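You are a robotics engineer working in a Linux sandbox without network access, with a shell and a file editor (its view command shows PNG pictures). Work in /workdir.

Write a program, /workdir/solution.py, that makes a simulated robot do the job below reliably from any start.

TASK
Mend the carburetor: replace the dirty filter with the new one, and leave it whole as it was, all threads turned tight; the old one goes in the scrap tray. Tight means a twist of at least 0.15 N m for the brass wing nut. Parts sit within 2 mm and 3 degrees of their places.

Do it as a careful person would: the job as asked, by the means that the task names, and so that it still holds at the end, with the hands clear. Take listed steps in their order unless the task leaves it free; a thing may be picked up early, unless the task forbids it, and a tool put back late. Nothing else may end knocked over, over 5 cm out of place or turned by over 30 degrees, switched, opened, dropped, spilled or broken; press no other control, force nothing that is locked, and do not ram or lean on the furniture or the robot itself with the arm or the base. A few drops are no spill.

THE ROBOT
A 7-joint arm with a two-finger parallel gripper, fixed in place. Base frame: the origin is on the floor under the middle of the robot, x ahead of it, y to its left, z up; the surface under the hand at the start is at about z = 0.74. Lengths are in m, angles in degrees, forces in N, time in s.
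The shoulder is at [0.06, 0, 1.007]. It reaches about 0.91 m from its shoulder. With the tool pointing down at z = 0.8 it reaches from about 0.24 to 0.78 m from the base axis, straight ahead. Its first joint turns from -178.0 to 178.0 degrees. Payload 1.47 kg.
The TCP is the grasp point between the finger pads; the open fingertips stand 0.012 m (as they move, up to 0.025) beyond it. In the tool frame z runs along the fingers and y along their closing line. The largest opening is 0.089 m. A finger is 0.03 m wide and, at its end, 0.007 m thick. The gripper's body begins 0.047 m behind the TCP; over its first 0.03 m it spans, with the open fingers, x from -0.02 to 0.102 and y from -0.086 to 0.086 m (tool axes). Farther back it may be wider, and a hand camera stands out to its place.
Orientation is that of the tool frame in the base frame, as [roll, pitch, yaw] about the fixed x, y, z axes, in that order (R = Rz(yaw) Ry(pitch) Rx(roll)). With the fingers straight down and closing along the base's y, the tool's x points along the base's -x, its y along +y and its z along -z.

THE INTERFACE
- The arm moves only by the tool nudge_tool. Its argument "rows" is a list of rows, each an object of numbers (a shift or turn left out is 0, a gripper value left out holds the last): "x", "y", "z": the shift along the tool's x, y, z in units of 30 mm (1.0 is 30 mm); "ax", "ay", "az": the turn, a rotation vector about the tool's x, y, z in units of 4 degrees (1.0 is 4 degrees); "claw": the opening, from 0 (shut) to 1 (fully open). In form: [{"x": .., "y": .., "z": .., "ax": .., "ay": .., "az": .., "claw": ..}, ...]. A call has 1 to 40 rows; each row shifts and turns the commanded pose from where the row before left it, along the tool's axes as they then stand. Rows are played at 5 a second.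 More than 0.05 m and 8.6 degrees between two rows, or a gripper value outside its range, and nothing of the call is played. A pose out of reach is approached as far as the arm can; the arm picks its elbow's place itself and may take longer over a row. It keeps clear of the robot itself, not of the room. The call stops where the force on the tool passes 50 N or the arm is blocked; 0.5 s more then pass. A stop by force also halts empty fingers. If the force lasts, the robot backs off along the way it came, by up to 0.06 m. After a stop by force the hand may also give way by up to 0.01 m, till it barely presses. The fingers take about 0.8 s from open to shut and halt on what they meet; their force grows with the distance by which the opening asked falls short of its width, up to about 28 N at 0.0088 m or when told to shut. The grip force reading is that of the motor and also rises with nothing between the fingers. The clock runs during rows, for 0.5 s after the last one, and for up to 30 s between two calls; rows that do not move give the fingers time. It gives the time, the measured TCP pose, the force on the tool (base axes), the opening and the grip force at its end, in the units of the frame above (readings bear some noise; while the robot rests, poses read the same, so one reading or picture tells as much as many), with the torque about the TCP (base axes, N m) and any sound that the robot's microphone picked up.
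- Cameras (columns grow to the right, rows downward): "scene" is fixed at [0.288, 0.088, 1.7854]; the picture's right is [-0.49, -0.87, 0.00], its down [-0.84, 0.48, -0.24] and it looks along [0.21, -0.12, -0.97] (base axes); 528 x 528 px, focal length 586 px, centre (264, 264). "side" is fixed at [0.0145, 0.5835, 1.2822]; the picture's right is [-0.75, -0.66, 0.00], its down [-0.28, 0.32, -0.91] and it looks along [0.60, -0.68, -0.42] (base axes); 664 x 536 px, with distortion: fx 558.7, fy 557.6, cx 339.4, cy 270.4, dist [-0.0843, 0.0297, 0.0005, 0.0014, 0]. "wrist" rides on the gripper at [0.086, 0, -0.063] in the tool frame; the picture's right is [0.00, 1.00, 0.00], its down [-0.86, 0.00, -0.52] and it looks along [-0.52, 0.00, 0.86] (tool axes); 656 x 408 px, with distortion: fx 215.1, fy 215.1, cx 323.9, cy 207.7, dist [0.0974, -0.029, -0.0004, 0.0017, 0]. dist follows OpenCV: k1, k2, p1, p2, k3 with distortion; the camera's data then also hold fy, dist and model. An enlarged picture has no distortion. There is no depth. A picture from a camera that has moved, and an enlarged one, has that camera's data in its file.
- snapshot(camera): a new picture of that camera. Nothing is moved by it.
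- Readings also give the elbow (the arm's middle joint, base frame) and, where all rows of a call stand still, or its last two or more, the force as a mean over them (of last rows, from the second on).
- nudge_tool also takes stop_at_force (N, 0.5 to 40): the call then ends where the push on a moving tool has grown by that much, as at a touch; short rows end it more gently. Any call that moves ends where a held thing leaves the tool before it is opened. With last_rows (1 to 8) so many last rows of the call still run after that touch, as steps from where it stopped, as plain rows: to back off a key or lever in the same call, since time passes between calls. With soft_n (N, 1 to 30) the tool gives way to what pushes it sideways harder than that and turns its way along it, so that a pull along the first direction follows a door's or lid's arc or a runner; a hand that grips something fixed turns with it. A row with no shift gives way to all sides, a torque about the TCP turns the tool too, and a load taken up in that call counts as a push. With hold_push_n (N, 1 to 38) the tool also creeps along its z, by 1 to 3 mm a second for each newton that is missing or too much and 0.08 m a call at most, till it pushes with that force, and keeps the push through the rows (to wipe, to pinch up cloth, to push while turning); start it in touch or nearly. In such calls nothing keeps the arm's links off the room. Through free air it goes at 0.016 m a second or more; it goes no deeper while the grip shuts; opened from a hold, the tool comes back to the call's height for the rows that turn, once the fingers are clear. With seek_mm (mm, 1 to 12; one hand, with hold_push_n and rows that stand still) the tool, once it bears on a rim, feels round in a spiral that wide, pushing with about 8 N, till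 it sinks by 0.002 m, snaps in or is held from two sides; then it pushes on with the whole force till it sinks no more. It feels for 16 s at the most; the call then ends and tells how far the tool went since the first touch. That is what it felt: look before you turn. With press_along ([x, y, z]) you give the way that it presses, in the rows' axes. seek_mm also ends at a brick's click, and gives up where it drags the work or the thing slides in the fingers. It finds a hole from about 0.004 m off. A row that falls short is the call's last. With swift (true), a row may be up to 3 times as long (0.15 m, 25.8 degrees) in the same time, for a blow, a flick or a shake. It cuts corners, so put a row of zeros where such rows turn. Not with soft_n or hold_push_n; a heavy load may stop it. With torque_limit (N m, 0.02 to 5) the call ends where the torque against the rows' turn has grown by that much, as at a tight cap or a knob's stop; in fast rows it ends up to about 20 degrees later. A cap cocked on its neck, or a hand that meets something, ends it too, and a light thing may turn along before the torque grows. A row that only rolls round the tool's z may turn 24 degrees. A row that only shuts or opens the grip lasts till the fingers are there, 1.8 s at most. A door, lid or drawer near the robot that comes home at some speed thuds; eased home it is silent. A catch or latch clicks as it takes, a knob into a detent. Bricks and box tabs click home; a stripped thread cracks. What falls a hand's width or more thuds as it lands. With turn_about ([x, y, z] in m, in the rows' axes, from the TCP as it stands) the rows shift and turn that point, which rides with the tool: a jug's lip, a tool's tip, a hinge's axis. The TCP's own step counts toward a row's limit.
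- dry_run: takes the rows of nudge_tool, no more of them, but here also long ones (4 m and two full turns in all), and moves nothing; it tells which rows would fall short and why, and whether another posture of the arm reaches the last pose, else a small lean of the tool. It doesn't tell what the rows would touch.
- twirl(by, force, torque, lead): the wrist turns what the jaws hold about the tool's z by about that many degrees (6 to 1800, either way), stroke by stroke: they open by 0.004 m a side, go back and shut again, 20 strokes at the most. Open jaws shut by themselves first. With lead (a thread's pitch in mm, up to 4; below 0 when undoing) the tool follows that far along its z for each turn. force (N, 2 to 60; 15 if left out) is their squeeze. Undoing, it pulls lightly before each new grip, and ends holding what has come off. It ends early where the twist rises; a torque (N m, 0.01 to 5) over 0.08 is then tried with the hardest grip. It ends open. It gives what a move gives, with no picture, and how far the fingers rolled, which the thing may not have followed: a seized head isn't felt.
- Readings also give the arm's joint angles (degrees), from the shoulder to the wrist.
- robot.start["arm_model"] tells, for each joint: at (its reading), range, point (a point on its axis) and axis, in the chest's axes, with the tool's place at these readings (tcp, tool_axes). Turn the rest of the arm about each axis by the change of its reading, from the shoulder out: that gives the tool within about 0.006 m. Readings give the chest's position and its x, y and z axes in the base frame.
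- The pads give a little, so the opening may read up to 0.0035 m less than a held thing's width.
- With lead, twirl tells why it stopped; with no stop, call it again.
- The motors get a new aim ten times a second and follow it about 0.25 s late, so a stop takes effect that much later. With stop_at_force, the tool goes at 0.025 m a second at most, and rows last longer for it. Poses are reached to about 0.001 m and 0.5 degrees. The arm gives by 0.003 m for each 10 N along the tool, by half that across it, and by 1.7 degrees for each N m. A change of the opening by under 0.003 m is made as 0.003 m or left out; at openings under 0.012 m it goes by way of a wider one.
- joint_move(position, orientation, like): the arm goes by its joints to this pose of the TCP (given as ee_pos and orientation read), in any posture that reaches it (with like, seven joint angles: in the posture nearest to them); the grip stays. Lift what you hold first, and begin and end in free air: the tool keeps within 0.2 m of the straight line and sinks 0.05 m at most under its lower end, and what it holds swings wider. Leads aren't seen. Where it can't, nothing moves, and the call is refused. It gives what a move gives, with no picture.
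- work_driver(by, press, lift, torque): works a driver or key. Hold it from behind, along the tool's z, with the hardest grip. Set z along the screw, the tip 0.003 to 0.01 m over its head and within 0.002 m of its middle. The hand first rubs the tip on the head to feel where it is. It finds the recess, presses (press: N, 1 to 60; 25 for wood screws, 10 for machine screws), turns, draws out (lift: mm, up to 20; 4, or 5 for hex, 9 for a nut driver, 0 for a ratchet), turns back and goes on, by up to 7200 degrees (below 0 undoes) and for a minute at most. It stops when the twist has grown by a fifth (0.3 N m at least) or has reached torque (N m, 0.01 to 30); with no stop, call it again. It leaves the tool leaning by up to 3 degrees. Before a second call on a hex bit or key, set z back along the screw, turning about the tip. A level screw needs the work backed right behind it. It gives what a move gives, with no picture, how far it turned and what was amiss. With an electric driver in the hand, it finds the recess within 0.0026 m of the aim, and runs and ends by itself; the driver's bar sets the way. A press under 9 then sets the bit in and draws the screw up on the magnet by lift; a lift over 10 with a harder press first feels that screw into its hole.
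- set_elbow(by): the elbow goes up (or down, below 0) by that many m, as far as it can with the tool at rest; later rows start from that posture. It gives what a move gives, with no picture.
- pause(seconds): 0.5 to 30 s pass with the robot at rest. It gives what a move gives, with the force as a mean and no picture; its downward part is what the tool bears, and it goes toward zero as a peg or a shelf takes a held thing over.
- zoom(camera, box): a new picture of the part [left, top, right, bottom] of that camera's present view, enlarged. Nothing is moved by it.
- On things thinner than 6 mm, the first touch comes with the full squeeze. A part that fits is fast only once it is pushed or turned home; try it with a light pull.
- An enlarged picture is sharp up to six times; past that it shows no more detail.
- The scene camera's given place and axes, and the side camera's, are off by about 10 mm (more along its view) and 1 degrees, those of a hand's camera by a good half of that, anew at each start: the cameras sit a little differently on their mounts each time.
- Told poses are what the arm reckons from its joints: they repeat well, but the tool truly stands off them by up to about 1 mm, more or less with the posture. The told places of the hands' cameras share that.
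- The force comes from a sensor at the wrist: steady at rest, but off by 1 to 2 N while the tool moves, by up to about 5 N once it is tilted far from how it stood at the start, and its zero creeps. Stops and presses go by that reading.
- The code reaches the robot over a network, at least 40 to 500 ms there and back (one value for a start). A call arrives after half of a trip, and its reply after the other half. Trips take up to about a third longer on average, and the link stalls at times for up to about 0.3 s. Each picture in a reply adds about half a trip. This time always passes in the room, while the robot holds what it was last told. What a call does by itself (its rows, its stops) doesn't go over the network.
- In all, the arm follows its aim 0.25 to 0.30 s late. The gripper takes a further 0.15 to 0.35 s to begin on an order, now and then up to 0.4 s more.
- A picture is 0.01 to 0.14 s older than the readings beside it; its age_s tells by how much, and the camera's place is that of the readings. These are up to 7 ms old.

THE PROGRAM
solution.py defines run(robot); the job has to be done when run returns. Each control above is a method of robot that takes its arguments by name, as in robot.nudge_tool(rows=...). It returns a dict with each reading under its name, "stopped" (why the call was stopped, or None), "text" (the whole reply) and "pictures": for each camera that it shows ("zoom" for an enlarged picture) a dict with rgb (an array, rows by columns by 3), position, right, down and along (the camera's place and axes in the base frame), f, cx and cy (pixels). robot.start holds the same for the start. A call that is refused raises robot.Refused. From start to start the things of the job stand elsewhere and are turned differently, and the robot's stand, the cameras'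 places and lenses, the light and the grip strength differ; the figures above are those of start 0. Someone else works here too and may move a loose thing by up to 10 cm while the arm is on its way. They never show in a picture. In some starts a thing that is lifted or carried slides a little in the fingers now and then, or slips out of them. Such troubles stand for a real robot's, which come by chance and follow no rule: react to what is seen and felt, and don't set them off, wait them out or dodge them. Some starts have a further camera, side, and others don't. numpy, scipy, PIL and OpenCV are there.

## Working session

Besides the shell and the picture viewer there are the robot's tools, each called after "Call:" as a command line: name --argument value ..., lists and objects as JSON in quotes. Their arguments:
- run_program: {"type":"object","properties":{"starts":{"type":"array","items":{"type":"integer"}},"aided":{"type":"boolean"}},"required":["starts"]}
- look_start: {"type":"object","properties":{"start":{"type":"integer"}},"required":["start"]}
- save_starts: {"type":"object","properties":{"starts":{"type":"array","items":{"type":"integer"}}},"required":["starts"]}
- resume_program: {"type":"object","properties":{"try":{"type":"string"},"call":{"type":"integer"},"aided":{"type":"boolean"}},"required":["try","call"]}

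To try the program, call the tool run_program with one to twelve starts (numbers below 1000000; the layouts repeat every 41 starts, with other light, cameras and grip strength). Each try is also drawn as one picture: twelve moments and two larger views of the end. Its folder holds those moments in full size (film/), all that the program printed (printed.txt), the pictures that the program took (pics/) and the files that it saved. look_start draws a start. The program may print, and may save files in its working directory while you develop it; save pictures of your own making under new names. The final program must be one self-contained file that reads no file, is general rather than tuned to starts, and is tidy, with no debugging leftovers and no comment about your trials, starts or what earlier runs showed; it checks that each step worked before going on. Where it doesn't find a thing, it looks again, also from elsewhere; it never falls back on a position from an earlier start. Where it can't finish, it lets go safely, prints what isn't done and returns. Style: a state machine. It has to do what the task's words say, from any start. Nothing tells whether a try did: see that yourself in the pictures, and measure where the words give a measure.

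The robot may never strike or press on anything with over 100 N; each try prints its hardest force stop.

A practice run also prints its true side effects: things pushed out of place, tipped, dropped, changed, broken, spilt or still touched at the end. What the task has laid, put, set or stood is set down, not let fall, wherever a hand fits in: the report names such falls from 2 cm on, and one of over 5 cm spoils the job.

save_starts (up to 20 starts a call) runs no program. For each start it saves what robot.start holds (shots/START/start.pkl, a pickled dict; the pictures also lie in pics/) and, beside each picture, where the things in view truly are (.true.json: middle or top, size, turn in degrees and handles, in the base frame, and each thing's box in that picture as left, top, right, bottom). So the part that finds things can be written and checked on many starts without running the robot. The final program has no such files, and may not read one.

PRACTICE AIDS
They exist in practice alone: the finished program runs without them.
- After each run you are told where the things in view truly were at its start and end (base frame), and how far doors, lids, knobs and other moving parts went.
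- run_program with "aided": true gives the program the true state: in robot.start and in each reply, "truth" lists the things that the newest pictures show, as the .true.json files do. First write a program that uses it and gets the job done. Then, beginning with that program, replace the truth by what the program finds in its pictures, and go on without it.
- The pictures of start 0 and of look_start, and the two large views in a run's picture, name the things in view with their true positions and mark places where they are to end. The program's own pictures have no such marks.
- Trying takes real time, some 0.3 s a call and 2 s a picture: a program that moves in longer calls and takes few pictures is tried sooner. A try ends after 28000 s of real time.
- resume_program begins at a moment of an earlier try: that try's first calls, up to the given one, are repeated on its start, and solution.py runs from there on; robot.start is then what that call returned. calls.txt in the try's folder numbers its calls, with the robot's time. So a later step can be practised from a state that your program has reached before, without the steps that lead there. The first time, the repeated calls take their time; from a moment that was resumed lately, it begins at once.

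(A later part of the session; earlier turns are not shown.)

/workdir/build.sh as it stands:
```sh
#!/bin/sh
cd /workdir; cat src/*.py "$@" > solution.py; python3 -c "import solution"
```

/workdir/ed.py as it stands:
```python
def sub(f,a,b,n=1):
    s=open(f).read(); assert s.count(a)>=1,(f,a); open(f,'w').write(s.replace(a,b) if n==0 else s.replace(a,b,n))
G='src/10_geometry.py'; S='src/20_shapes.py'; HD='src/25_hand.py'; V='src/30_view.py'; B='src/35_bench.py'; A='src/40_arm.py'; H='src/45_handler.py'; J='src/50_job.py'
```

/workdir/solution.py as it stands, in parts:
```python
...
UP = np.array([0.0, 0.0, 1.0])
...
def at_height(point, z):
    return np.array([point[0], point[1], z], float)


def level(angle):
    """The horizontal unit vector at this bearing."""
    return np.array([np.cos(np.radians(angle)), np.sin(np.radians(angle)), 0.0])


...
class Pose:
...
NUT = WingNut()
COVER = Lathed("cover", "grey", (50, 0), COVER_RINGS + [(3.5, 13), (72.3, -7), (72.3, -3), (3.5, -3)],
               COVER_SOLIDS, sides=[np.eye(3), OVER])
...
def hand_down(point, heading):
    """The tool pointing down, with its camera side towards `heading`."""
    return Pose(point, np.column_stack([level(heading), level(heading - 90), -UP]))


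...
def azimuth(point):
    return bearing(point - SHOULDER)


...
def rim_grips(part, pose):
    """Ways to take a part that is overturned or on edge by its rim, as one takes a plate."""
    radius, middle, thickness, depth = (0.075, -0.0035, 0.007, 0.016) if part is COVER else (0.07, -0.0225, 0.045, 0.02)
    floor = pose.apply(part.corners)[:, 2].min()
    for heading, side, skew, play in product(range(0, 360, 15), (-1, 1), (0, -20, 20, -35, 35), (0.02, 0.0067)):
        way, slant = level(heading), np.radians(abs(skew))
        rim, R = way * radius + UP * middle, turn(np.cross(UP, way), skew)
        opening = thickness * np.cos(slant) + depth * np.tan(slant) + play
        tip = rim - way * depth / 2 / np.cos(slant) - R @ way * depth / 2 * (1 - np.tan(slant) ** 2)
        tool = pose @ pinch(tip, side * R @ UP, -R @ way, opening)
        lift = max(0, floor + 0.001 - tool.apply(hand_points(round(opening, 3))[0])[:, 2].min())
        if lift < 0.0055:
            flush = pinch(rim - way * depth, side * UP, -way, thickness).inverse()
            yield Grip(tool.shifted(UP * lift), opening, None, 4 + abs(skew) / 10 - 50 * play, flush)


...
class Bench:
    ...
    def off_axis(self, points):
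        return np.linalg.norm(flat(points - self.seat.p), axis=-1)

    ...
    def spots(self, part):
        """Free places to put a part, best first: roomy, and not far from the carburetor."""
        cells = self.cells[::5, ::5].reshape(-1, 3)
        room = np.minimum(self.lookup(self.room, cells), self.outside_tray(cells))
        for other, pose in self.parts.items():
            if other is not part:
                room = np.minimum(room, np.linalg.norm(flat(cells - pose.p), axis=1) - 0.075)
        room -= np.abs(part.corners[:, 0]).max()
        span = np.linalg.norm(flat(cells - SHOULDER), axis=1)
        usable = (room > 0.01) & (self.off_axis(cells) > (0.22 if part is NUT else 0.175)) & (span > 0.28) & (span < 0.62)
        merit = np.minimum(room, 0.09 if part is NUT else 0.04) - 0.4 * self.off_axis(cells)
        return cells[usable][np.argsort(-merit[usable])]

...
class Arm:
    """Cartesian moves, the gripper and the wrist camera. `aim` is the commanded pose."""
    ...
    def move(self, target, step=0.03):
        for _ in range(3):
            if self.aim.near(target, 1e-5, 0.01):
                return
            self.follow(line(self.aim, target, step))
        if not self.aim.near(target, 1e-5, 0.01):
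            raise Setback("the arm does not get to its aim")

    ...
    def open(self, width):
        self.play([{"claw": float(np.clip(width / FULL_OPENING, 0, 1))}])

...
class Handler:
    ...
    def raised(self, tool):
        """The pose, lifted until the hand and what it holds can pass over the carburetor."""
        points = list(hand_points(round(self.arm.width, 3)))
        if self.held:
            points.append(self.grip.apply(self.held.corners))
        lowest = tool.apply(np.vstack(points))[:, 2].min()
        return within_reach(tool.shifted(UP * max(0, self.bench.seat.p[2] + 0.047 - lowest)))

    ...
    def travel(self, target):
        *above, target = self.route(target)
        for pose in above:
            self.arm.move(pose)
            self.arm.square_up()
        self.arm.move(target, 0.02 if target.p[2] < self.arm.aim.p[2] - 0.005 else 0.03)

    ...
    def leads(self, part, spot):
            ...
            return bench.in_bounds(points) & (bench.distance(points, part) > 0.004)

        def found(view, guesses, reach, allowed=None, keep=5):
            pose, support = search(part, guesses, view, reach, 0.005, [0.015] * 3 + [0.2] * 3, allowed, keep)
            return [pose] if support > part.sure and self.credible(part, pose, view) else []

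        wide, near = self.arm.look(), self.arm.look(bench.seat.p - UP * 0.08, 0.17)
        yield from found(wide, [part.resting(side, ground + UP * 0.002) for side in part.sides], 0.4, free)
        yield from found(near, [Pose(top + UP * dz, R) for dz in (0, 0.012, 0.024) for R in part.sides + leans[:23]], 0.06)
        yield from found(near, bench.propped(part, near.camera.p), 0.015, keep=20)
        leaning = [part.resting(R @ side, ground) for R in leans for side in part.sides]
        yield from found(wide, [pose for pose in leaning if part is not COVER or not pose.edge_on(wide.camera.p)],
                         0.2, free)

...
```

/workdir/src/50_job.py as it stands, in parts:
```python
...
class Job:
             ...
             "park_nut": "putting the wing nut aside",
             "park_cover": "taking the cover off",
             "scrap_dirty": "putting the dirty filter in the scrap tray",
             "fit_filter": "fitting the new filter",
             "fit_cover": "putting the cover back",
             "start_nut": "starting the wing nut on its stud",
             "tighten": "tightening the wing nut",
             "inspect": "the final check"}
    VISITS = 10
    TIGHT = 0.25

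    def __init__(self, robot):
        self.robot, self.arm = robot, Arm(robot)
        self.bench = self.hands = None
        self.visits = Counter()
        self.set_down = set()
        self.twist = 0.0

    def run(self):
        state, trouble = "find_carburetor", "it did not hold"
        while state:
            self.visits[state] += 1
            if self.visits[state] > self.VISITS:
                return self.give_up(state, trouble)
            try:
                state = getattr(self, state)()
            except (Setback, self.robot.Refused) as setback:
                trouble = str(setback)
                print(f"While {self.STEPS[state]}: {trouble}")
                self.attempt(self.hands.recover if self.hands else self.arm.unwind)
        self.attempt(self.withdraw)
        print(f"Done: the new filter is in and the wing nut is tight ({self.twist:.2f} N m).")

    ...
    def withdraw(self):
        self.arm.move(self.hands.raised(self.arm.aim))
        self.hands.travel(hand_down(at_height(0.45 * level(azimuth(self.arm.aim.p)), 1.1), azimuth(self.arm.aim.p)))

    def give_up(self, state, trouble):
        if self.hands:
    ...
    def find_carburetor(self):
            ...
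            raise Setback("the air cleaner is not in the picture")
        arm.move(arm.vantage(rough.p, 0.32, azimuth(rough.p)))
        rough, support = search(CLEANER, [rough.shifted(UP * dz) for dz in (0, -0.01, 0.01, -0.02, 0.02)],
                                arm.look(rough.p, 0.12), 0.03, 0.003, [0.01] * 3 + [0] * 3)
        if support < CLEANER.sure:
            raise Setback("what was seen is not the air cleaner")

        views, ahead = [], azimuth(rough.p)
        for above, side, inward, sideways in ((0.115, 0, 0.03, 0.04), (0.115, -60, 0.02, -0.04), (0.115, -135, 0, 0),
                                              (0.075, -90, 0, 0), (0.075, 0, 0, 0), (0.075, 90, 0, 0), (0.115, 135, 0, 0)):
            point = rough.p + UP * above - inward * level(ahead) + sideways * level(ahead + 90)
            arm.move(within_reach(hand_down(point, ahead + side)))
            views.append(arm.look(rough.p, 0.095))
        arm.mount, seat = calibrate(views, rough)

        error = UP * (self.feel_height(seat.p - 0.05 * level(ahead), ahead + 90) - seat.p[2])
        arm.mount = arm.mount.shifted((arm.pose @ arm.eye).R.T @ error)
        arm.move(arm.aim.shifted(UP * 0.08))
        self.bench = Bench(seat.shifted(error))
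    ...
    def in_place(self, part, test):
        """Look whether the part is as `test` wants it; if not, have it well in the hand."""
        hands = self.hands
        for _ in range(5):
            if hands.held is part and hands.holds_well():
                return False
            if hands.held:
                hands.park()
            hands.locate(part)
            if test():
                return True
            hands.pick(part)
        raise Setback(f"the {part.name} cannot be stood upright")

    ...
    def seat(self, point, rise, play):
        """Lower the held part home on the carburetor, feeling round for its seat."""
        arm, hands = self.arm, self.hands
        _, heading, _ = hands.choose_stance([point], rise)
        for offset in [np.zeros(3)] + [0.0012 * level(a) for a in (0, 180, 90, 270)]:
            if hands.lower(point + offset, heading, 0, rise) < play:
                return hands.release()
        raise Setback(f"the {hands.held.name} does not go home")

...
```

```bash
cd /workdir; cat src/30_view.py src/40_arm.py
```

```text
# -------------------------------------------------------------------- vision

class View:
    """One picture and its camera.

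    `mount` corrects the camera's told place, `fingers` are boxes that hide things and
    `tint` is the bench's hue, against which colours are judged.
    """

    def __init__(self, picture, mount=None, fingers=(), tint=0.0):
        self.rgb = picture["rgb"]
        u, _, vt = np.linalg.svd(np.array([picture[k] for k in ("right", "down", "along")]).T)
        self.told = Pose(picture["position"], u @ vt)
        self.camera = self.told @ (mount or Pose())
        self.focal = np.array([picture["f"], picture.get("fy", picture["f"])])
        self.centre = np.array([picture["cx"], picture["cy"]]) - 0.5
        self.dist = picture.get("dist")
        self.size = np.array(self.rgb.shape[1::-1])
        self.fingers, self.tint = fingers, tint
        self._slopes = None

    def reduced(self, factor):
        if factor <= 1:
            return self
        small = copy.copy(self)
        small.size = np.round(self.size / factor).astype(int)
        small.rgb = cv2.resize(self.rgb, tuple(small.size.tolist()), interpolation=cv2.INTER_AREA)
        scale = small.size / self.size
        small.focal, small.centre = self.focal * scale, (self.centre + 0.5) * scale - 0.5
        small._slopes = None
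        return small

    def project(self, points, camera=None):
        camera = camera or self.camera
        local = (np.asarray(points) - camera.p) @ camera.R
        xy = local[..., :2] / np.maximum(local[..., 2:], 1e-3)
        if self.dist is not None:
            k1, k2, p1, p2, _ = self.dist
            x, y = xy[..., 0], xy[..., 1]
            r2 = np.minimum(x * x + y * y, 3.5)
            gain = 1 + k1 * r2 + k2 * r2 * r2
            xy = np.stack([x * gain + 2 * p1 * x * y + p2 * (r2 + 2 * x * x),
                           y * gain + 2 * p2 * x * y + p1 * (r2 + 2 * y * y)], -1)
        return xy * self.focal + self.centre

    def ray(self, pixel):
        """The direction in which a pixel of an enlarged picture looks."""
        return unit(self.camera.R @ np.append((pixel - self.centre) / self.focal, 1))

    def pixel_size(self, point):
        return float((np.asarray(point) - self.camera.p) @ self.camera.axis / self.focal[0])

    def shows(self, points, margin=3):
        """Which points lie in the frame and are not behind a finger."""
        uv = self.project(points)
        seen = np.all((uv > margin) & (uv < self.size - margin), -1)
        for pose, low, high in self.fingers:
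            eye, ends = pose.inverse().apply(self.camera.p), pose.inverse().apply(points)
            ray = ends - eye + 1e-12
            a, b = (low - eye) / ray, (high - eye) / ray
            enter, leave = np.minimum(a, b).max(-1), np.maximum(a, b).min(-1)
            seen &= ~((enter < leave) & (enter < 1) & (leave > 0))
        return seen

    def hue(self):
        """Per pixel, how much redder and how much yellower it is than the bench."""
        levels = np.log(cv2.GaussianBlur(self.rgb.astype(np.float32), (0, 0), 1.0) + 8)
        return levels[..., :2] - levels[..., 1:] - self.tint

    def mask(self, colour):
        red, yellow = np.moveaxis(self.hue(), -1, 0)
        warmth, brightness = red + yellow, self.rgb.mean(-1)
        grey = (warmth > -1.0) & (warmth < -0.16)
        return {"bench": (warmth > -0.16) & (warmth < 0.45) & (np.abs(red - yellow) < 0.25),
                "grey": grey,
                "white": grey & (brightness > 120),
                "black": (warmth > -1.0) & (warmth < 0.3) & (brightness < np.where(grey, 150, 70)),
                "blue": warmth < -0.9,
                "orange": (red > 0.3) & (red > yellow - 0.3),
                "brass": (yellow > 0.15) & (yellow > 1.3 * red + 0.1)}[colour].astype(np.float32)

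    @staticmethod
    def sample(image, uv):
        places = uv.astype(np.float32)
        return np.concatenate([cv2.remap(image, part[..., 0], part[..., 1], cv2.INTER_LINEAR)
                               for part in np.array_split(places, len(places) // 30000 + 1)])

    def edge_strength(self, uv, normals):
        """From 0 to 1: how clearly an edge runs across `normals` at the pixels `uv`."""
        if self._slopes is None:
            image = cv2.GaussianBlur(np.log(self.rgb.astype(np.float32) + 25), (0, 0), 1.0)
            self._slopes = [cv2.Sobel(image, -1, dx, 1 - dx, scale=0.125) for dx in (1, 0)]
        gx, gy = (self.sample(slope, uv) for slope in self._slopes)
        nx, ny = normals[..., :1], normals[..., 1:]
        across = np.linalg.norm(gx * nx + gy * ny, axis=-1)
        along = np.linalg.norm(gx * ny - gy * nx, axis=-1)
        strength = np.maximum(across - 2 * along, 0)
        return strength / (strength + 0.025)


def model_edges(shape, pose, view):
    """The shape's visible edge points in its own frame, with pixels and normals."""
    points, tangents = shape.edges(pose.inverse().apply(view.camera.p))
    seen = view.shows(pose.apply(points))
    points, tangents = points[seen], tangents[seen]
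    uv = view.project(pose.apply(points))
    run = unit(view.project(pose.apply(points + 1e-4 * tangents)) - uv)
    return points, uv, run[:, ::-1] * [1, -1]


def match_edges(view, uv, normals, spread):
    """For each model pixel, the offset to the likeliest edge and its weight."""
    steps = np.arange(-np.ceil(3 * spread) - 1, np.ceil(3 * spread) + 2)
    lines = uv[:, None] + steps[:, None] * normals[:, None]
    profile = view.edge_strength(lines, normals[:, None])
    left, mid, right = profile[:, :-2], profile[:, 1:-1], profile[:, 2:]
    peak = (mid >= left) & (mid > right)
    offset = steps[1:-1] + 0.5 * (left - right) / np.minimum(left - 2 * mid + right, -1e-6) * peak
    weight = peak * mid * np.exp(-0.5 * (offset / spread) ** 2)
    best = np.arange(len(uv)), weight.argmax(1)
    return offset[best], weight[best]


def fit(shape, pose, views, sway, spread=0.0015, mount_sway=None):
    """Pull the shape's edges onto those in the views.

    `sway` holds how far each of the pose's six coordinates may plausibly be off
    (0 fixes it). With `mount_sway` the camera's mount is fitted too. Returns the
    pose and the share of the model's edges that the pictures support.
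    """
    sway = np.concatenate([sway, np.zeros(6) if mount_sway is None else mount_sway])
    free = np.flatnonzero(sway)
    cameras = [view.camera for view in views]
    state, support = np.zeros(12), 0.0

    def placed(x, camera):
        return pose.twisted(x[:6]), camera @ Pose().twisted(x[6:])

    for step in range(14):
        rows, errors, weights = [], [], []
        for view, camera in zip(views, cameras):
            now, view.camera = placed(state, camera)
            points, uv, normals = model_edges(shape, now, view)
            if len(points) < 10:
                continue
            pixels = max(1.0, spread * 0.75 ** step / view.pixel_size(now.p))
            offset, weight = match_edges(view, uv, normals, pixels)
            slopes = []
            for i in free:
                moved, eye = placed(state + 1e-5 * np.eye(12)[i], camera)
                slopes.append(((view.project(moved.apply(points), eye) - uv) * normals).sum(1))
            rows.append(np.array(slopes).T / 1e-5 / pixels)
            errors.append(offset / pixels)
            weights.append(weight)
        if not rows:
            return pose, 0.0
        J, error, weight = np.vstack(rows), np.concatenate(errors), np.concatenate(weights)
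        prior = 4 / sway[free] ** 2
        state[free] += np.linalg.solve(J.T * weight @ J + np.diag(prior),
                                       J.T @ (weight * error) - prior * state[free])
        support = float(weight.mean())
    for view, camera in zip(views, cameras):
        view.camera = placed(state, camera)[1]
    return pose.twisted(state[:6]), support


def grid(reach, step):
    ticks = np.arange(-np.ceil(reach / step), np.ceil(reach / step) + 1) * step
    return np.stack([*np.meshgrid(ticks, ticks), np.zeros((len(ticks),) * 2)], -1).reshape(-1, 3)


def search(shape, guesses, view, reach, step, sway, allowed=None, keep=3):
    """The best fit among the guesses, each shifted level by up to `reach`, and its support."""
    if not guesses:
        return None, 0.0
    coarse = view.reduced(step / 1.3 / view.pixel_size(guesses[0].p))
    colour = coarse.mask(shape.colour)
    shifts = grid(reach, step)
    leads = []
    for guess in guesses:
        likely = shifts if allowed is None else shifts[allowed(guess.p + shifts)]
        if len(likely) > 1000:
            share = coarse.sample(colour, coarse.project(guess.apply(shape.face) + likely[:, None]))
            likely = likely[share.mean(1) > 0.5]
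        points, tangents = shape.edges(guess.inverse().apply(view.camera.p))
        picked = np.flatnonzero(view.shows(guess.apply(points)) | (reach > 0.05))
        if not len(likely) or len(picked) < 20:
            continue
        picked = picked[np.linspace(0, len(picked) - 1, 130).astype(int)]
        points = guess.apply(points[picked]) + likely[:, None]
        uv = coarse.project(points)
        run = unit(coarse.project(points + 1e-4 * tangents[picked] @ guess.R.T) - uv)
        scores = coarse.edge_strength(uv, run[..., ::-1] * [1, -1]).mean(1)
        for _ in range(keep if reach > 0.05 else 1):
            best = scores.argmax()
            leads.append((scores[best], guess.shifted(likely[best])))
            scores[np.linalg.norm(likely - likely[best], axis=1) < 0.03] = 0
    leads.sort(key=lambda lead: -lead[0])
    fits = [fit(shape, pose, [view], sway, step) for _, pose in leads[:keep]]
    return max(fits, key=lambda found: found[1], default=(None, 0.0))


def shows_colour(shape, pose, view):
    """The shiny cover, standing steeply, takes the colour of what it mirrors."""
    if shape is COVER and pose.steep:
        return True
    face = pose.apply(shape.face)
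    face = face[view.shows(face)]
    return len(face) > 3 and view.sample(view.mask(shape.colour), view.project(face[None])).mean() > 0.3


def brass_spots(view, distance):
    """The patches of brass, with any glare on them, that could be the nut at this distance: (centre, mask) each."""
    pixel = distance / view.focal[0]
    size = max(1, int(0.0012 / pixel))
    mask = view.mask("brass").astype(np.uint8)
    light = view.rgb[..., :2].mean(-1)
    _, labels, stats, _ = cv2.connectedComponentsWithStats((light > max(180, 0.85 * light.max())).astype(np.uint8))
    for label in np.flatnonzero((stats[:, 4] * pixel ** 2 < 2e-4) & (stats[:, 4] * pixel ** 2 > 5e-6)):
        glare = (labels == label).astype(np.uint8)
        halo = cv2.dilate(glare, np.ones((7, 7)))
        if mask[halo > glare].mean() > 0.35:
            mask |= cv2.dilate(glare, np.ones((3, 3)))
    mask = cv2.morphologyEx(mask, cv2.MORPH_OPEN, np.ones((size, size)))
    joined = cv2.dilate(mask, np.ones((3 * size, 3 * size)))
    count, labels, stats, _ = cv2.connectedComponentsWithStats(joined)
    spots = []
    for label in range(1, count):
        if stats[label, 2:4].max() * pixel < 0.07 and stats[label, 4] * pixel ** 2 > 4e-5:
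            patch = (labels == label) & (mask > 0)
            if patch.sum() * pixel ** 2 > 3e-5:
                spots.append((np.argwhere(patch).mean(0)[::-1], patch))
    return spots


def silhouette(pose, view):
    canvas = np.zeros(view.size[::-1], np.uint8)
    for lump in NUT.lumps:
        outline = np.round(view.project(pose.apply(lump)) * 8).astype(np.int32)
        cv2.fillConvexPoly(canvas, cv2.convexHull(outline), 1, shift=3)
    return canvas


def overlap(pose, view, patch):
    """How well the nut's outline in this pose covers the patch, from 0 to 1."""
    drawn = silhouette(pose, view)
    common = float(patch[drawn > 0].sum())
    return common / (float(drawn.sum()) + float(patch.sum()) - common)


def nut_poses(view, centre, patch, floor):
    """Ways to lie on height `floor` whose outlines match the patch."""
    small = view.reduced(0.0006 / view.pixel_size(at_height(view.camera.p, floor)))
    wanted = cv2.resize(patch.astype(np.float32), tuple(small.size.tolist()), interpolation=cv2.INTER_AREA)

    def lying(R, pixel):
        ray, height = view.ray(pixel), NUT.resting(R, UP * floor).apply(NUT.MIDDLE)[2]
        return Pose(view.camera.p + ray * (height - view.camera.p[2]) / ray[2] - R @ NUT.MIDDLE, R)

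    def rated(R):
        drawn = np.argwhere(silhouette(lying(R, centre), small))
        off = (drawn.mean(0)[::-1] + 0.5) * view.size / small.size - 0.5 - centre if len(drawn) else 0
        pose = lying(R, centre - off)
        return overlap(pose, small, wanted), pose

    def improved(entry):
        for angle in (8, 4, 2):
            turns = [turn(axis, sign * angle) for axis in np.eye(3) for sign in (-1, 1)]
            for _ in range(2):
                entry = max([entry] + [rated(R @ entry[1].R) for R in turns], key=lambda e: e[0])
        return entry[1]

    def ranked(ups, step):
        return sorted((rated(turn(UP, yaw) @ swing(up, UP + 1e-6)) for up in ups for yaw in range(0, 360, step)),
                      key=lambda entry: -entry[0])

    stable = [ranked([up], 4)[0][1] for up in (UP, -UP, level(74), level(106))]
    leaning = ranked([turn(level(a), tilt)[:, 2] for tilt in range(25, 156, 26) for a in range(0, 180, 20)], 15)
    return stable, [improved(entry) for entry in leaning[:6]]


def calibrate(views, rough):
    """The camera's mount and the cleaner's pose, from pictures of it taken all round."""
    sightings = []
    for view in views:
        guesses = [rough.shifted(UP * dz) for dz in np.arange(-0.015, 0.016, 0.005)]
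        pose, support = search(CLEANER, guesses, view, 0.028, 0.002, [0.01] * 3 + [0] * 3)
        if support > 0.3:
            sightings.append((view, pose.p))
    if len(sightings) < len(views) - 1:
        raise Setback("the air cleaner does not show in the close pictures")
    height = np.median([point[2] for _, point in sightings])

    def misfit(x):
        errors = [x[2:5] / 0.008, x[5:] / 0.015]
        for view, point in sightings:
            wanted = (view.told @ Pose().twisted(x[2:])).inverse().apply(at_height(x, height))
            seen = view.camera.inverse().apply(point)
            errors += [(wanted[:2] * seen[2] / wanted[2] - seen[:2]) / 0.0002, (wanted - seen)[2:] / 0.001]
        return np.concatenate(errors)

    x = least_squares(misfit, np.append(rough.p[:2], np.zeros(6)), loss="soft_l1").x
    for view in views:
        view.camera = view.told @ Pose().twisted(x[2:])
    pose = Pose(at_height(x, height))
    for spread in (0.0012, 0.0006):
        pose, support = fit(CLEANER, pose, views, [0.003, 0.003, 0, 0, 0, 0], spread, [0.003] * 3 + [0.01] * 3)
    if support < CLEANER.sure:
        raise Setback("the pictures of the air cleaner do not agree")
    return views[0].told.inverse() @ views[0].camera, pose


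# ----------------------------------------------------------------------- arm

def row_between(before, after):
    step = before.inverse() @ after
    numbers = [*step.p / 0.03, *Rotation.from_matrix(step.R).as_rotvec(degrees=True) / 4]
    return {key: float(n) for key, n in zip(("x", "y", "z", "ax", "ay", "az"), numbers) if abs(n) > 1e-6}


def line(start, target, step, turn_step=8):
    """Poses on the straight way to `target`, rolling the way that the last joint allows."""
    relative = start.R.T @ target.R
    lean = Rotation.from_matrix(swing(UP, relative[:, 2])).as_rotvec()
    roll = bearing((Rotation.from_rotvec(-lean).as_matrix() @ relative)[:, 0])
    if abs(roll) > 10:
        wrist = wrist_angle(start) + wrap(azimuth(target.p) - azimuth(start.p))
        roll = wrap(wrist + roll) - wrist
    count = np.ceil(max(np.linalg.norm(target.p - start.p) / step, 1e-9,
                        np.hypot(np.degrees(np.linalg.norm(lean)), roll) / turn_step))
    return [Pose(start.p + t * (target.p - start.p),
                 start.R @ Rotation.from_rotvec(t * lean).as_matrix() @ turn(UP, t * roll))
            for t in np.arange(1, count + 1) / count]


class Arm:
    """Cartesian moves, the gripper and the wrist camera. `aim` is the commanded pose."""

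    def __init__(self, robot):
        self.robot, self.still = robot, False
        self.rest()
        self.aim = self.pose
        self.mount, self.tint = Pose(), 0.0
        self.lens = View(robot.snapshot(camera="wrist")["pictures"]["wrist"])
        self.eye = self.pose.inverse() @ self.lens.told

    def note(self, reading, still=False):
        self.still = still
        turned = Rotation.from_euler("xyz", reading["orientation"], degrees=True)
        self.pose = Pose(reading["ee_pos"], turned.as_matrix())
        self.width = reading["width"]
        self.joints = np.array(reading["joint angles"])
        self.force = np.array(reading["contact_force"])
        self.torque = np.array(reading["wrist_torque"])

    def rest(self):
        """Let the arm come to a standstill after a move."""
        if not self.still:
            self.note(self.robot.pause(seconds=0.5), still=True)

    def jump(self, target, like):
        angles = Rotation.from_matrix(target.R).as_euler("xyz", degrees=True)
        self.note(self.robot.joint_move(position=target.p.tolist(), orientation=angles.tolist(),
                                        like=[float(angle) for angle in like]))
        self.aim = target if self.pose.near(target, 0.003, 1.5) else self.pose

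    def unwind(self):
        """Go to a plain posture, high up, with the last joint in the middle of its range."""
        self.jump(hand_down([0.45, 0, 1.15], 0), [0, 0, 0, 90, 0, 90, 0])

    def square_up(self):
        """The elbow drifts sideways as the wrist rolls; in free air, bring it back by steps."""
        for _ in range(4):
            if abs(self.joints[2]) < 25 or lean_of(self.aim) > 35:
                break
            plain = self.joints * [0, 1, 0, 1, 0, 1, 0]
            plain[[0, 6]] = azimuth(self.aim.p), wrist_angle(self.aim)
            self.jump(self.aim, self.joints + (plain - self.joints) * min(1, 40 / abs(self.joints[2])))

    def play(self, rows, **options):
        """Play rows; true if a touch or a twist that was asked for ended them."""
        reading = self.robot.nudge_tool(rows=rows, **options)
        self.note(reading)
        stopped = reading["stopped"]
        if "out of reach" in reading["text"] or (stopped and "asked" not in stopped):
            self.aim = self.pose
            raise Setback((stopped or "a pose is out of reach").split(";")[0])
        return bool(stopped)

    def follow(self, poses, **options):
        """Go through the poses; true if the stop that `options` ask for came first."""
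        for first in range(0, len(poses), 40):
            way = [self.aim] + poses[first:first + 40]
            if self.play([row_between(*pair) or {"x": 0.0} for pair in zip(way, way[1:])], **options):
                self.aim = self.pose
                if "stop_at_force" in options:
                    along = unit(way[-1].p - way[0].p)
                    self.aim = Pose(way[0].p + along * (along @ (self.pose.p - way[0].p)), way[0].R)
                return True
            self.aim = way[-1] if self.pose.near(way[-1], 0.004, 2.5) else self.pose
        return False

    def move(self, target, step=0.03):
        for _ in range(3):
            if self.aim.near(target, 1e-5, 0.01):
                return
            self.follow(line(self.aim, target, step))
        if not self.aim.near(target, 1e-5, 0.01):
            raise Setback("the arm does not get to its aim")

    def feel(self, shift, force, step=0.002):
        """Shift the tool slowly; true if it met that force on the way."""
        return self.follow(line(self.aim, self.aim.shifted(shift), step), stop_at_force=force)

    def screw(self, axis, angle, step, pitch=0.0, **options):
        """Turn the tool anticlockwise about the upright line through `axis`, rising with `pitch`."""
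        pivot, poses = Pose(flat(axis)), []
        for part in np.linspace(0, angle, int(np.ceil(abs(angle) / step)) + 1)[1:]:
            poses.append(pivot @ Pose(UP * pitch * part / 360, turn(UP, part)) @ pivot.inverse() @ self.aim)
        return self.follow(poses, **options)

    def roll(self, angle):
        """Turn the tool briskly about its own axis, anticlockwise as seen from above."""
        count = int(np.ceil(abs(angle) / 24))
        self.aim = self.aim @ Pose(R=turn(UP, -angle))
        self.play([{"az": -angle / count / 4}] * count)

    def can_follow(self, targets):
        way = [self.aim]
        for target in targets:
            way += line(way[-1], target, 0.15, 25)
        rows = [row_between(*pair) or {"x": 0.0} for pair in zip(way, way[1:])]
        return len(rows) <= 40 and "would fall short" not in self.robot.dry_run(rows=rows)

    def settle(self):
        """In free air, take out what the arm stands off its aim."""
        target = self.aim
        for _ in range(3):
            self.rest()
            if self.pose.near(target, 0.0005, 0.25):
                break
            twist = Rotation.from_matrix(self.pose.R @ target.R.T).as_rotvec()
            self.aim = target.twisted(0.6 * np.concatenate([self.pose.p - target.p, twist]))
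            self.move(target)

    def open(self, width):
        self.play([{"claw": float(np.clip(width / FULL_OPENING, 0, 1))}])

    def vantage(self, point, height, heading):
        """The tool pose from which the camera looks straight down on `point`."""
        R = hand_down(point, heading).R
        R = swing(R @ self.eye.axis, -UP) @ R
        return within_reach(Pose(point + UP * height - R @ self.eye.p, R))

    def look(self, point=None, radius=None):
        """A picture from the wrist: all of it, or enlarged to `radius` round `point`."""
        self.rest()
        if point is None:
            picture = self.robot.snapshot(camera="wrist")["pictures"]["wrist"]
        else:
            lens = self.lens
            local = (self.pose @ self.eye @ self.mount).inverse().apply(point)
            half = np.clip(lens.focal[1] * radius / local[2] / lens.size[1], 0.085, 0.5) * lens.size
            middle = np.clip(local[:2] / local[2] * lens.focal + lens.centre, half, lens.size - half)
            box = [int(round(v)) for v in (*(middle - half), *(middle + half))]
            picture = self.robot.zoom(camera="wrist", box=box)["pictures"]["zoom"]
        return View(picture, self.mount, [(self.pose, *box) for box in finger_boxes(self.width)], self.tint)
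```

```bash
cd /workdir; cp -r src src_backup_c; ./build.sh; awk 'length>118{print FILENAME": "FNR": "length}' src/*.py; python3 - <<'E'
import ast,re,collections
s=open('solution.py').read(); t=ast.parse(s)
defs=[]
for n in ast.walk(t):
    if isinstance(n,(ast.FunctionDef,ast.ClassDef)): defs.append(n.name)
    if isinstance(n,ast.Name) and isinstance(n.ctx,ast.Store): defs.append(n.id)
    if isinstance(n,ast.Attribute) and isinstance(n.ctx,ast.Store): defs.append(n.attr)
    if isinstance(n,ast.alias): defs.append(n.asname or n.name)
    if isinstance(n,ast.arg): defs.append(n.arg)
loads=collections.Counter()
for n in ast.walk(t):
    if isinstance(n,ast.Name) and isinstance(n.ctx,ast.Load): loads[n.id]+=1
    if isinstance(n,ast.Attribute) and isinstance(n.ctx,ast.Load): loads[n.attr]+=1
print(sorted({d for d in defs if not loads[d]}))
# unused locals per function
for f in ast.walk(t):
    if isinstance(f,ast.FunctionDef):
        st={n.id for n in ast.walk(f) if isinstance(n,ast.Name) and isinstance(n.ctx,ast.Store)}|{a.arg for a in f.args.args}
        ld={n.id for n in ast.walk(f) if isinstance(n,ast.Name) and isinstance(n.ctx,ast.Load)}
        u=st-ld-{'_','self'}
        if u: print(f.name,u)
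E
grep -n -i "truth\|open(\"\|pickle\|debug\|trial\|start [0-9]" solution.py; cat debug.py | head -80
```

```text
src/25_hand.py: 125: 120
src/35_bench.py: 144: 122
src/45_handler.py: 148: 123
src/50_job.py: 89: 123
['_', '__matmul__', 'find_carburetor', 'fit_cover', 'fit_filter', 'inspect', 'map_bench', 'park_cover', 'park_nut', 'scrap_dirty', 'start_nut', 'tighten', 'unscrew']
seat {'arm'}


# ---- development hooks (not part of the final program)
import pickle, time as _time, traceback
np.set_printoptions(precision=1,suppress=True,linewidth=200)
_LOG=open('log.txt','w'); _T={'truth':None,'t':0,'n':0,'calls':0}
def log(*a): print('%3d %4.0f'%(_T['calls'],_T['t']),*a,file=_LOG,flush=True)
_NAMES={'wing nut':('brass wing nut',0.0085),'cover':('air cleaner cover',0.003),'air cleaner':('air cleaner cover',0.003),'dirty filter':('dirty filter',-0.0225),'new filter':('new filter',-0.0225)}
def _err(part,pose):
    if pose is None: return 'None'
    s='%s tilt %.1f yaw %.0f'%(pose.p*1000,pose.tilt,bearing(pose.R[:,0]))
    for o in _T['truth'] or []:
        if o['name']==_NAMES[part.name][0]: s+=' | err %s ttilt %s'%((pose.apply(UP*_NAMES[part.name][1])-o['centre'])*1000,o['tilt'])
    return s
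class _Robot:
    def __init__(s,r): s.r=r; s.Refused=r.Refused; s.start=r.start
    def __getattr__(s,k):
        f=getattr(s.r,k)
        def g(**kw):
            q=f(**kw); _T['calls']+=1; _T['t']=q.get('t',_T['t'])
            if k in('zoom','snapshot'): _T['truth']=q.get('truth')
            _T['q']=q
            if 'heard' in q: log('   heard',q['heard'])
            if q.get('stopped'): log('   stop',q['stopped'][15:50],np.array(q['ee_pos'])*1000,'F',q['contact_force'],'T',q['wrist_torque'][2])
            return q
        return g
_search=search
def search(shape,guesses,view,reach,step,sway,allowed=None,keep=3):
    t=_time.time(); r=_search(shape,guesses,view,reach,step,sway,allowed,keep)
    if shape is NUT and reach<0.002: return r
    if shape is not CLEANER or r[1]<0.45: log('  search',shape.name,len(guesses),reach,'sup %.2f'%r[1],_err(shape,r[0]),'(%.1fs)'%(_time.time()-t))
    return r
def _wrap(cls,name,fmt=None):
    f=getattr(cls,name)
    def g(self,*a,**k):
        if fmt is None: log(name.upper() if cls is Job else ' '+name,*[getattr(x,'name','') for x in a])
        try: r=f(self,*a,**k)
        except Setback as e:
            if cls is Job and name in Job.STEPS: log('!! SETBACK',e)
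            raise
        if fmt: log(' '+name,fmt(self,a,r))
        return r
    setattr(cls,name,g)
for _n in Job.STEPS: _wrap(Job,_n)
for _n in ('pick','hunt','park','recover'): _wrap(Handler,_n)
_wrap(Handler,'hover_over',lambda s,a,r:'tool %s head %.0f lean %.0f open %.0f cost %.1f rough %s'%(r.tool.p*1000,bearing(r.tool.R[:,0]),lean_of(r.tool),r.opening*1000,r.cost,bool(r.rough)))
_wrap(Handler,'lower',lambda s,a,r:'%s head %.0f slack %d -> %.1f mm F %s'%(a[0]*1000,a[1],a[2],r*1000,s.arm.force))
_wrap(Handler,'measure_grip',lambda s,a,r:'%s lean %.1f w %.1f'%(s.grip.p*1000,lean_of(s.grip),s.arm.width*1000))
_overlap=overlap
def overlap(pose,view,patch):
    r=_overlap(pose,view,patch)
    return r
_wrap(Handler,'sight_nut',lambda s,a,r:_err(NUT,r))
_wrap(Arm,'jump',lambda s,a,r:'%s off %.1f'%(s.joints,np.linalg.norm(s.pose.p-a[0].p)*1000))
_wrap(Bench,'find_tray',lambda s,a,r:'%s %s'%(r,s.tray and (s.tray.p*1000,round(bearing(s.tray.R[:,0])))))
_look=Arm.look
def _l(self,*a):
    v=_look(self,*a); _T['n']+=1
    pickle.dump(dict(v=v.__dict__|{'told':(v.told.p,v.told.R),'camera':(v.camera.p,v.camera.R),'fingers':None},pos=self.pose.p,R=self.pose.R,w=self.width,truth=_T['truth']),open('v%03d.pkl'%_T['calls'],'wb'))
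    return v
Arm.look=_l
_run=run
def run(robot):
    j=Job(_Robot(robot))
    try: j.run()
    except Exception: log(traceback.format_exc()); print(traceback.format_exc()[-600:])
    if j.bench: log('seat',j.bench.seat.p*1000,'mount',j.arm.mount.p*1000,'twist',j.twist)
_follow=Arm.follow
def _f(self,poses,**o):
    try: return _follow(self,poses,**o)
    except Setback as e:
        if 'reach' in str(e): log('  SHORT aim',poses[-1].p*1000,'head %.0f lean %.0f'%(bearing(poses[-1].R[:,0]),lean_of(poses[-1])),'at',self.pose.p*1000,'head %.0f'%bearing(self.pose.R[:,0]),_T['q']['text'][:900])
        raise
Arm.follow=_f
_JL=open('joints.txt','w')
_note=Arm.note
def _n2(self,r,still=False):
    _note(self,r,still); print(_T['calls'],np.array(r['ee_pos'])*1000,'head %.0f'%bearing(self.pose.R[:,0]),np.array(r['joint angles']),np.array(r['elbow'])*1000,file=_JL,flush=True)
Arm.note=_n2
```

```bash
cd /workdir; python3 - <<'E'
from ed import *
sub(HD,'''    radius, middle, thickness, depth = (0.075, -0.0035, 0.007, 0.016) if part is COVER else (0.07, -0.0225, 0.045, 0.02)
''','''    radius, thickness, depth = (0.075, 0.007, 0.016) if part is COVER else (0.07, 0.045, 0.02)
''')
sub(HD,"way * radius + UP * middle, turn","way * radius - UP * thickness / 2, turn")
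sub(B,'''        usable = (room > 0.01) & (self.off_axis(cells) > (0.22 if part is NUT else 0.175)) & (span > 0.28) & (span < 0.62)
        merit = np.minimum(room, 0.09 if part is NUT else 0.04) - 0.4 * self.off_axis(cells)
''','''        nearest, plenty = (0.22, 0.09) if part is NUT else (0.175, 0.04)
        usable = (room > 0.01) & (self.off_axis(cells) > nearest) & (span > 0.28) & (span < 0.62)
        merit = np.minimum(room, plenty) - 0.4 * self.off_axis(cells)
''')
sub(H,'''        yield from found(near, [Pose(top + UP * dz, R) for dz in (0, 0.012, 0.024) for R in part.sides + leans[:23]], 0.06)
''','''        on_top = [Pose(top + UP * dz, R) for dz in (0, 0.012, 0.024) for R in part.sides + leans[:23]]
        yield from found(near, on_top, 0.06)
''')
sub(J,'''        for above, side, inward, sideways in ((0.115, 0, 0.03, 0.04), (0.115, -60, 0.02, -0.04), (0.115, -135, 0, 0),
                                              (0.075, -90, 0, 0), (0.075, 0, 0, 0), (0.075, 90, 0, 0), (0.115, 135, 0, 0)):
''','''        for above, side, inward, sideways in self.SURVEY:
''')
sub(J,'''    VISITS = 10
    TIGHT = 0.25
''','''    VISITS = 10  # of one state, before the job is given up
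    TIGHT = 0.25  # N m
    # Places of the hand for calibrating: above the cover, turned, towards the robot, to the left.
    SURVEY = ((0.115, 0, 0.03, 0.04), (0.115, -60, 0.02, -0.04), (0.115, -135, 0, 0), (0.075, -90, 0, 0),
              (0.075, 0, 0, 0), (0.075, 90, 0, 0), (0.115, 135, 0, 0))
''')
sub(J,'''        self.robot, self.arm = robot, Arm(robot)
''','''        self.arm = Arm(robot)
        self.setbacks = Setback, robot.Refused, np.linalg.LinAlgError, cv2.error
''')
s=open(J).read(); s=s.replace("except (Setback, self.robot.Refused) as","except self.setbacks as"); open(J,'w').write(s)
sub(J,'''        arm, hands = self.arm, self.hands
        _, heading''','''        hands = self.hands
        _, heading''')
sub(J,'''        self.arm.move(self.hands.raised(self.arm.aim))
        self.hands.travel(hand_down(at_height(0.45 * level(azimuth(self.arm.aim.p)), 1.1), azimuth(self.arm.aim.p)))
''','''        self.arm.move(self.hands.raised(self.arm.aim))
        ahead = azimuth(self.arm.aim.p)
        self.hands.travel(hand_down(at_height(0.45 * level(ahead), 1.1), ahead))
''')
E
./build.sh; grep -n "self.robot" src/50_job.py; awk 'length>118{print FILENAME": "FNR": "length}' src/*.py; wc -l solution.py; tail -5 solution.py; diff -r src src_backup_c | head -100
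```

```text
1739 solution.py
        return None


def run(robot):
    Job(robot).run()
diff -r src/25_hand.py src_backup_c/25_hand.py
125c125
<     radius, thickness, depth = (0.075, 0.007, 0.016) if part is COVER else (0.07, 0.045, 0.02)
---
>     radius, middle, thickness, depth = (0.075, -0.0035, 0.007, 0.016) if part is COVER else (0.07, -0.0225, 0.045, 0.02)
129c129
<         rim, R = way * radius - UP * thickness / 2, turn(np.cross(UP, way), skew)
---
>         rim, R = way * radius + UP * middle, turn(np.cross(UP, way), skew)
diff -r src/35_bench.py src_backup_c/35_bench.py
144,146c144,145
<         nearest, plenty = (0.22, 0.09) if part is NUT else (0.175, 0.04)
<         usable = (room > 0.01) & (self.off_axis(cells) > nearest) & (span > 0.28) & (span < 0.62)
<         merit = np.minimum(room, plenty) - 0.4 * self.off_axis(cells)
---
>         usable = (room > 0.01) & (self.off_axis(cells) > (0.22 if part is NUT else 0.175)) & (span > 0.28) & (span < 0.62)
>         merit = np.minimum(room, 0.09 if part is NUT else 0.04) - 0.4 * self.off_axis(cells)
diff -r src/45_handler.py src_backup_c/45_handler.py
148,149c148
<         on_top = [Pose(top + UP * dz, R) for dz in (0, 0.012, 0.024) for R in part.sides + leans[:23]]
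<         yield from found(near, on_top, 0.06)
---
>         yield from found(near, [Pose(top + UP * dz, R) for dz in (0, 0.012, 0.024) for R in part.sides + leans[:23]], 0.06)
diff -r src/50_job.py src_backup_c/50_job.py
19,23c19,20
<     VISITS = 10  # of one state, before the job is given up
<     TIGHT = 0.25  # N m
<     # Places of the hand for calibrating: above the cover, turned, towards the robot, to the left.
<     SURVEY = ((0.115, 0, 0.03, 0.04), (0.115, -60, 0.02, -0.04), (0.115, -135, 0, 0), (0.075, -90, 0, 0),
<               (0.075, 0, 0, 0), (0.075, 90, 0, 0), (0.115, 135, 0, 0))
---
>     VISITS = 10
>     TIGHT = 0.25
26,27c23
<         self.arm = Arm(robot)
<         self.setbacks = Setback, robot.Refused, np.linalg.LinAlgError, cv2.error
---
>         self.robot, self.arm = robot, Arm(robot)
41c37
<             except self.setbacks as setback:
---
>             except (Setback, self.robot.Refused) as setback:
51c47
<         except self.setbacks as setback:
---
>         except (Setback, self.robot.Refused) as setback:
56,57c52
<         ahead = azimuth(self.arm.aim.p)
<         self.hands.travel(hand_down(at_height(0.45 * level(ahead), 1.1), ahead))
---
>         self.hands.travel(hand_down(at_height(0.45 * level(azimuth(self.arm.aim.p)), 1.1), azimuth(self.arm.aim.p)))
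93c88,89
<         for above, side, inward, sideways in self.SURVEY:
---
>         for above, side, inward, sideways in ((0.115, 0, 0.03, 0.04), (0.115, -60, 0.02, -0.04), (0.115, -135, 0, 0),
>                                               (0.075, -90, 0, 0), (0.075, 0, 0, 0), (0.075, 90, 0, 0), (0.115, 135, 0, 0)):
293c289
<         hands = self.hands
---
>         arm, hands = self.arm, self.hands
```

Call:
run_program --starts '[0]' --aided false

```text
start 0: the program ran to its end; ended at 931 s after 602 calls; force stops 0; side effects: none; picture: runs/050_start0/film.png
truly, at the start (base frame, m): new filter middle [0.499, 0.182, 0.762], turned 104.0 degrees; air cleaner cover middle [0.59, 0.02, 0.886], turned -90.0 degrees; brass wing nut middle [0.59, 0.02, 0.905], turned -90.0 degrees; dirty filter middle [0.59, 0.02, 0.858], turned -90.0 degrees; scrap tray top [0.59, -0.24, 0.744], turned -90.0 degrees; scrap tray middle [0.59, -0.24, 0.755], turned -90.0 degrees
truly, at the end (base frame, m): new filter middle [0.591, 0.02, 0.858], turned 90.0 degrees; air cleaner cover middle [0.591, 0.02, 0.886], turned -86.0 degrees; brass wing nut middle [0.59, 0.02, 0.905], turned -78.0 degrees; dirty filter middle [0.591, -0.239, 0.766], turned -135.0 degrees; scrap tray top [0.59, -0.24, 0.744], turned -90.0 degrees; scrap tray middle [0.59, -0.24, 0.755], turned -90.0 degrees
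While putting the wing nut aside: stopped in row 12: the held thing left the tool
While putting the wing nut aside: stopped in row 2: the held thing left the tool
Done: the new filter is in and the wing nut is tight (0.27 N m).
```

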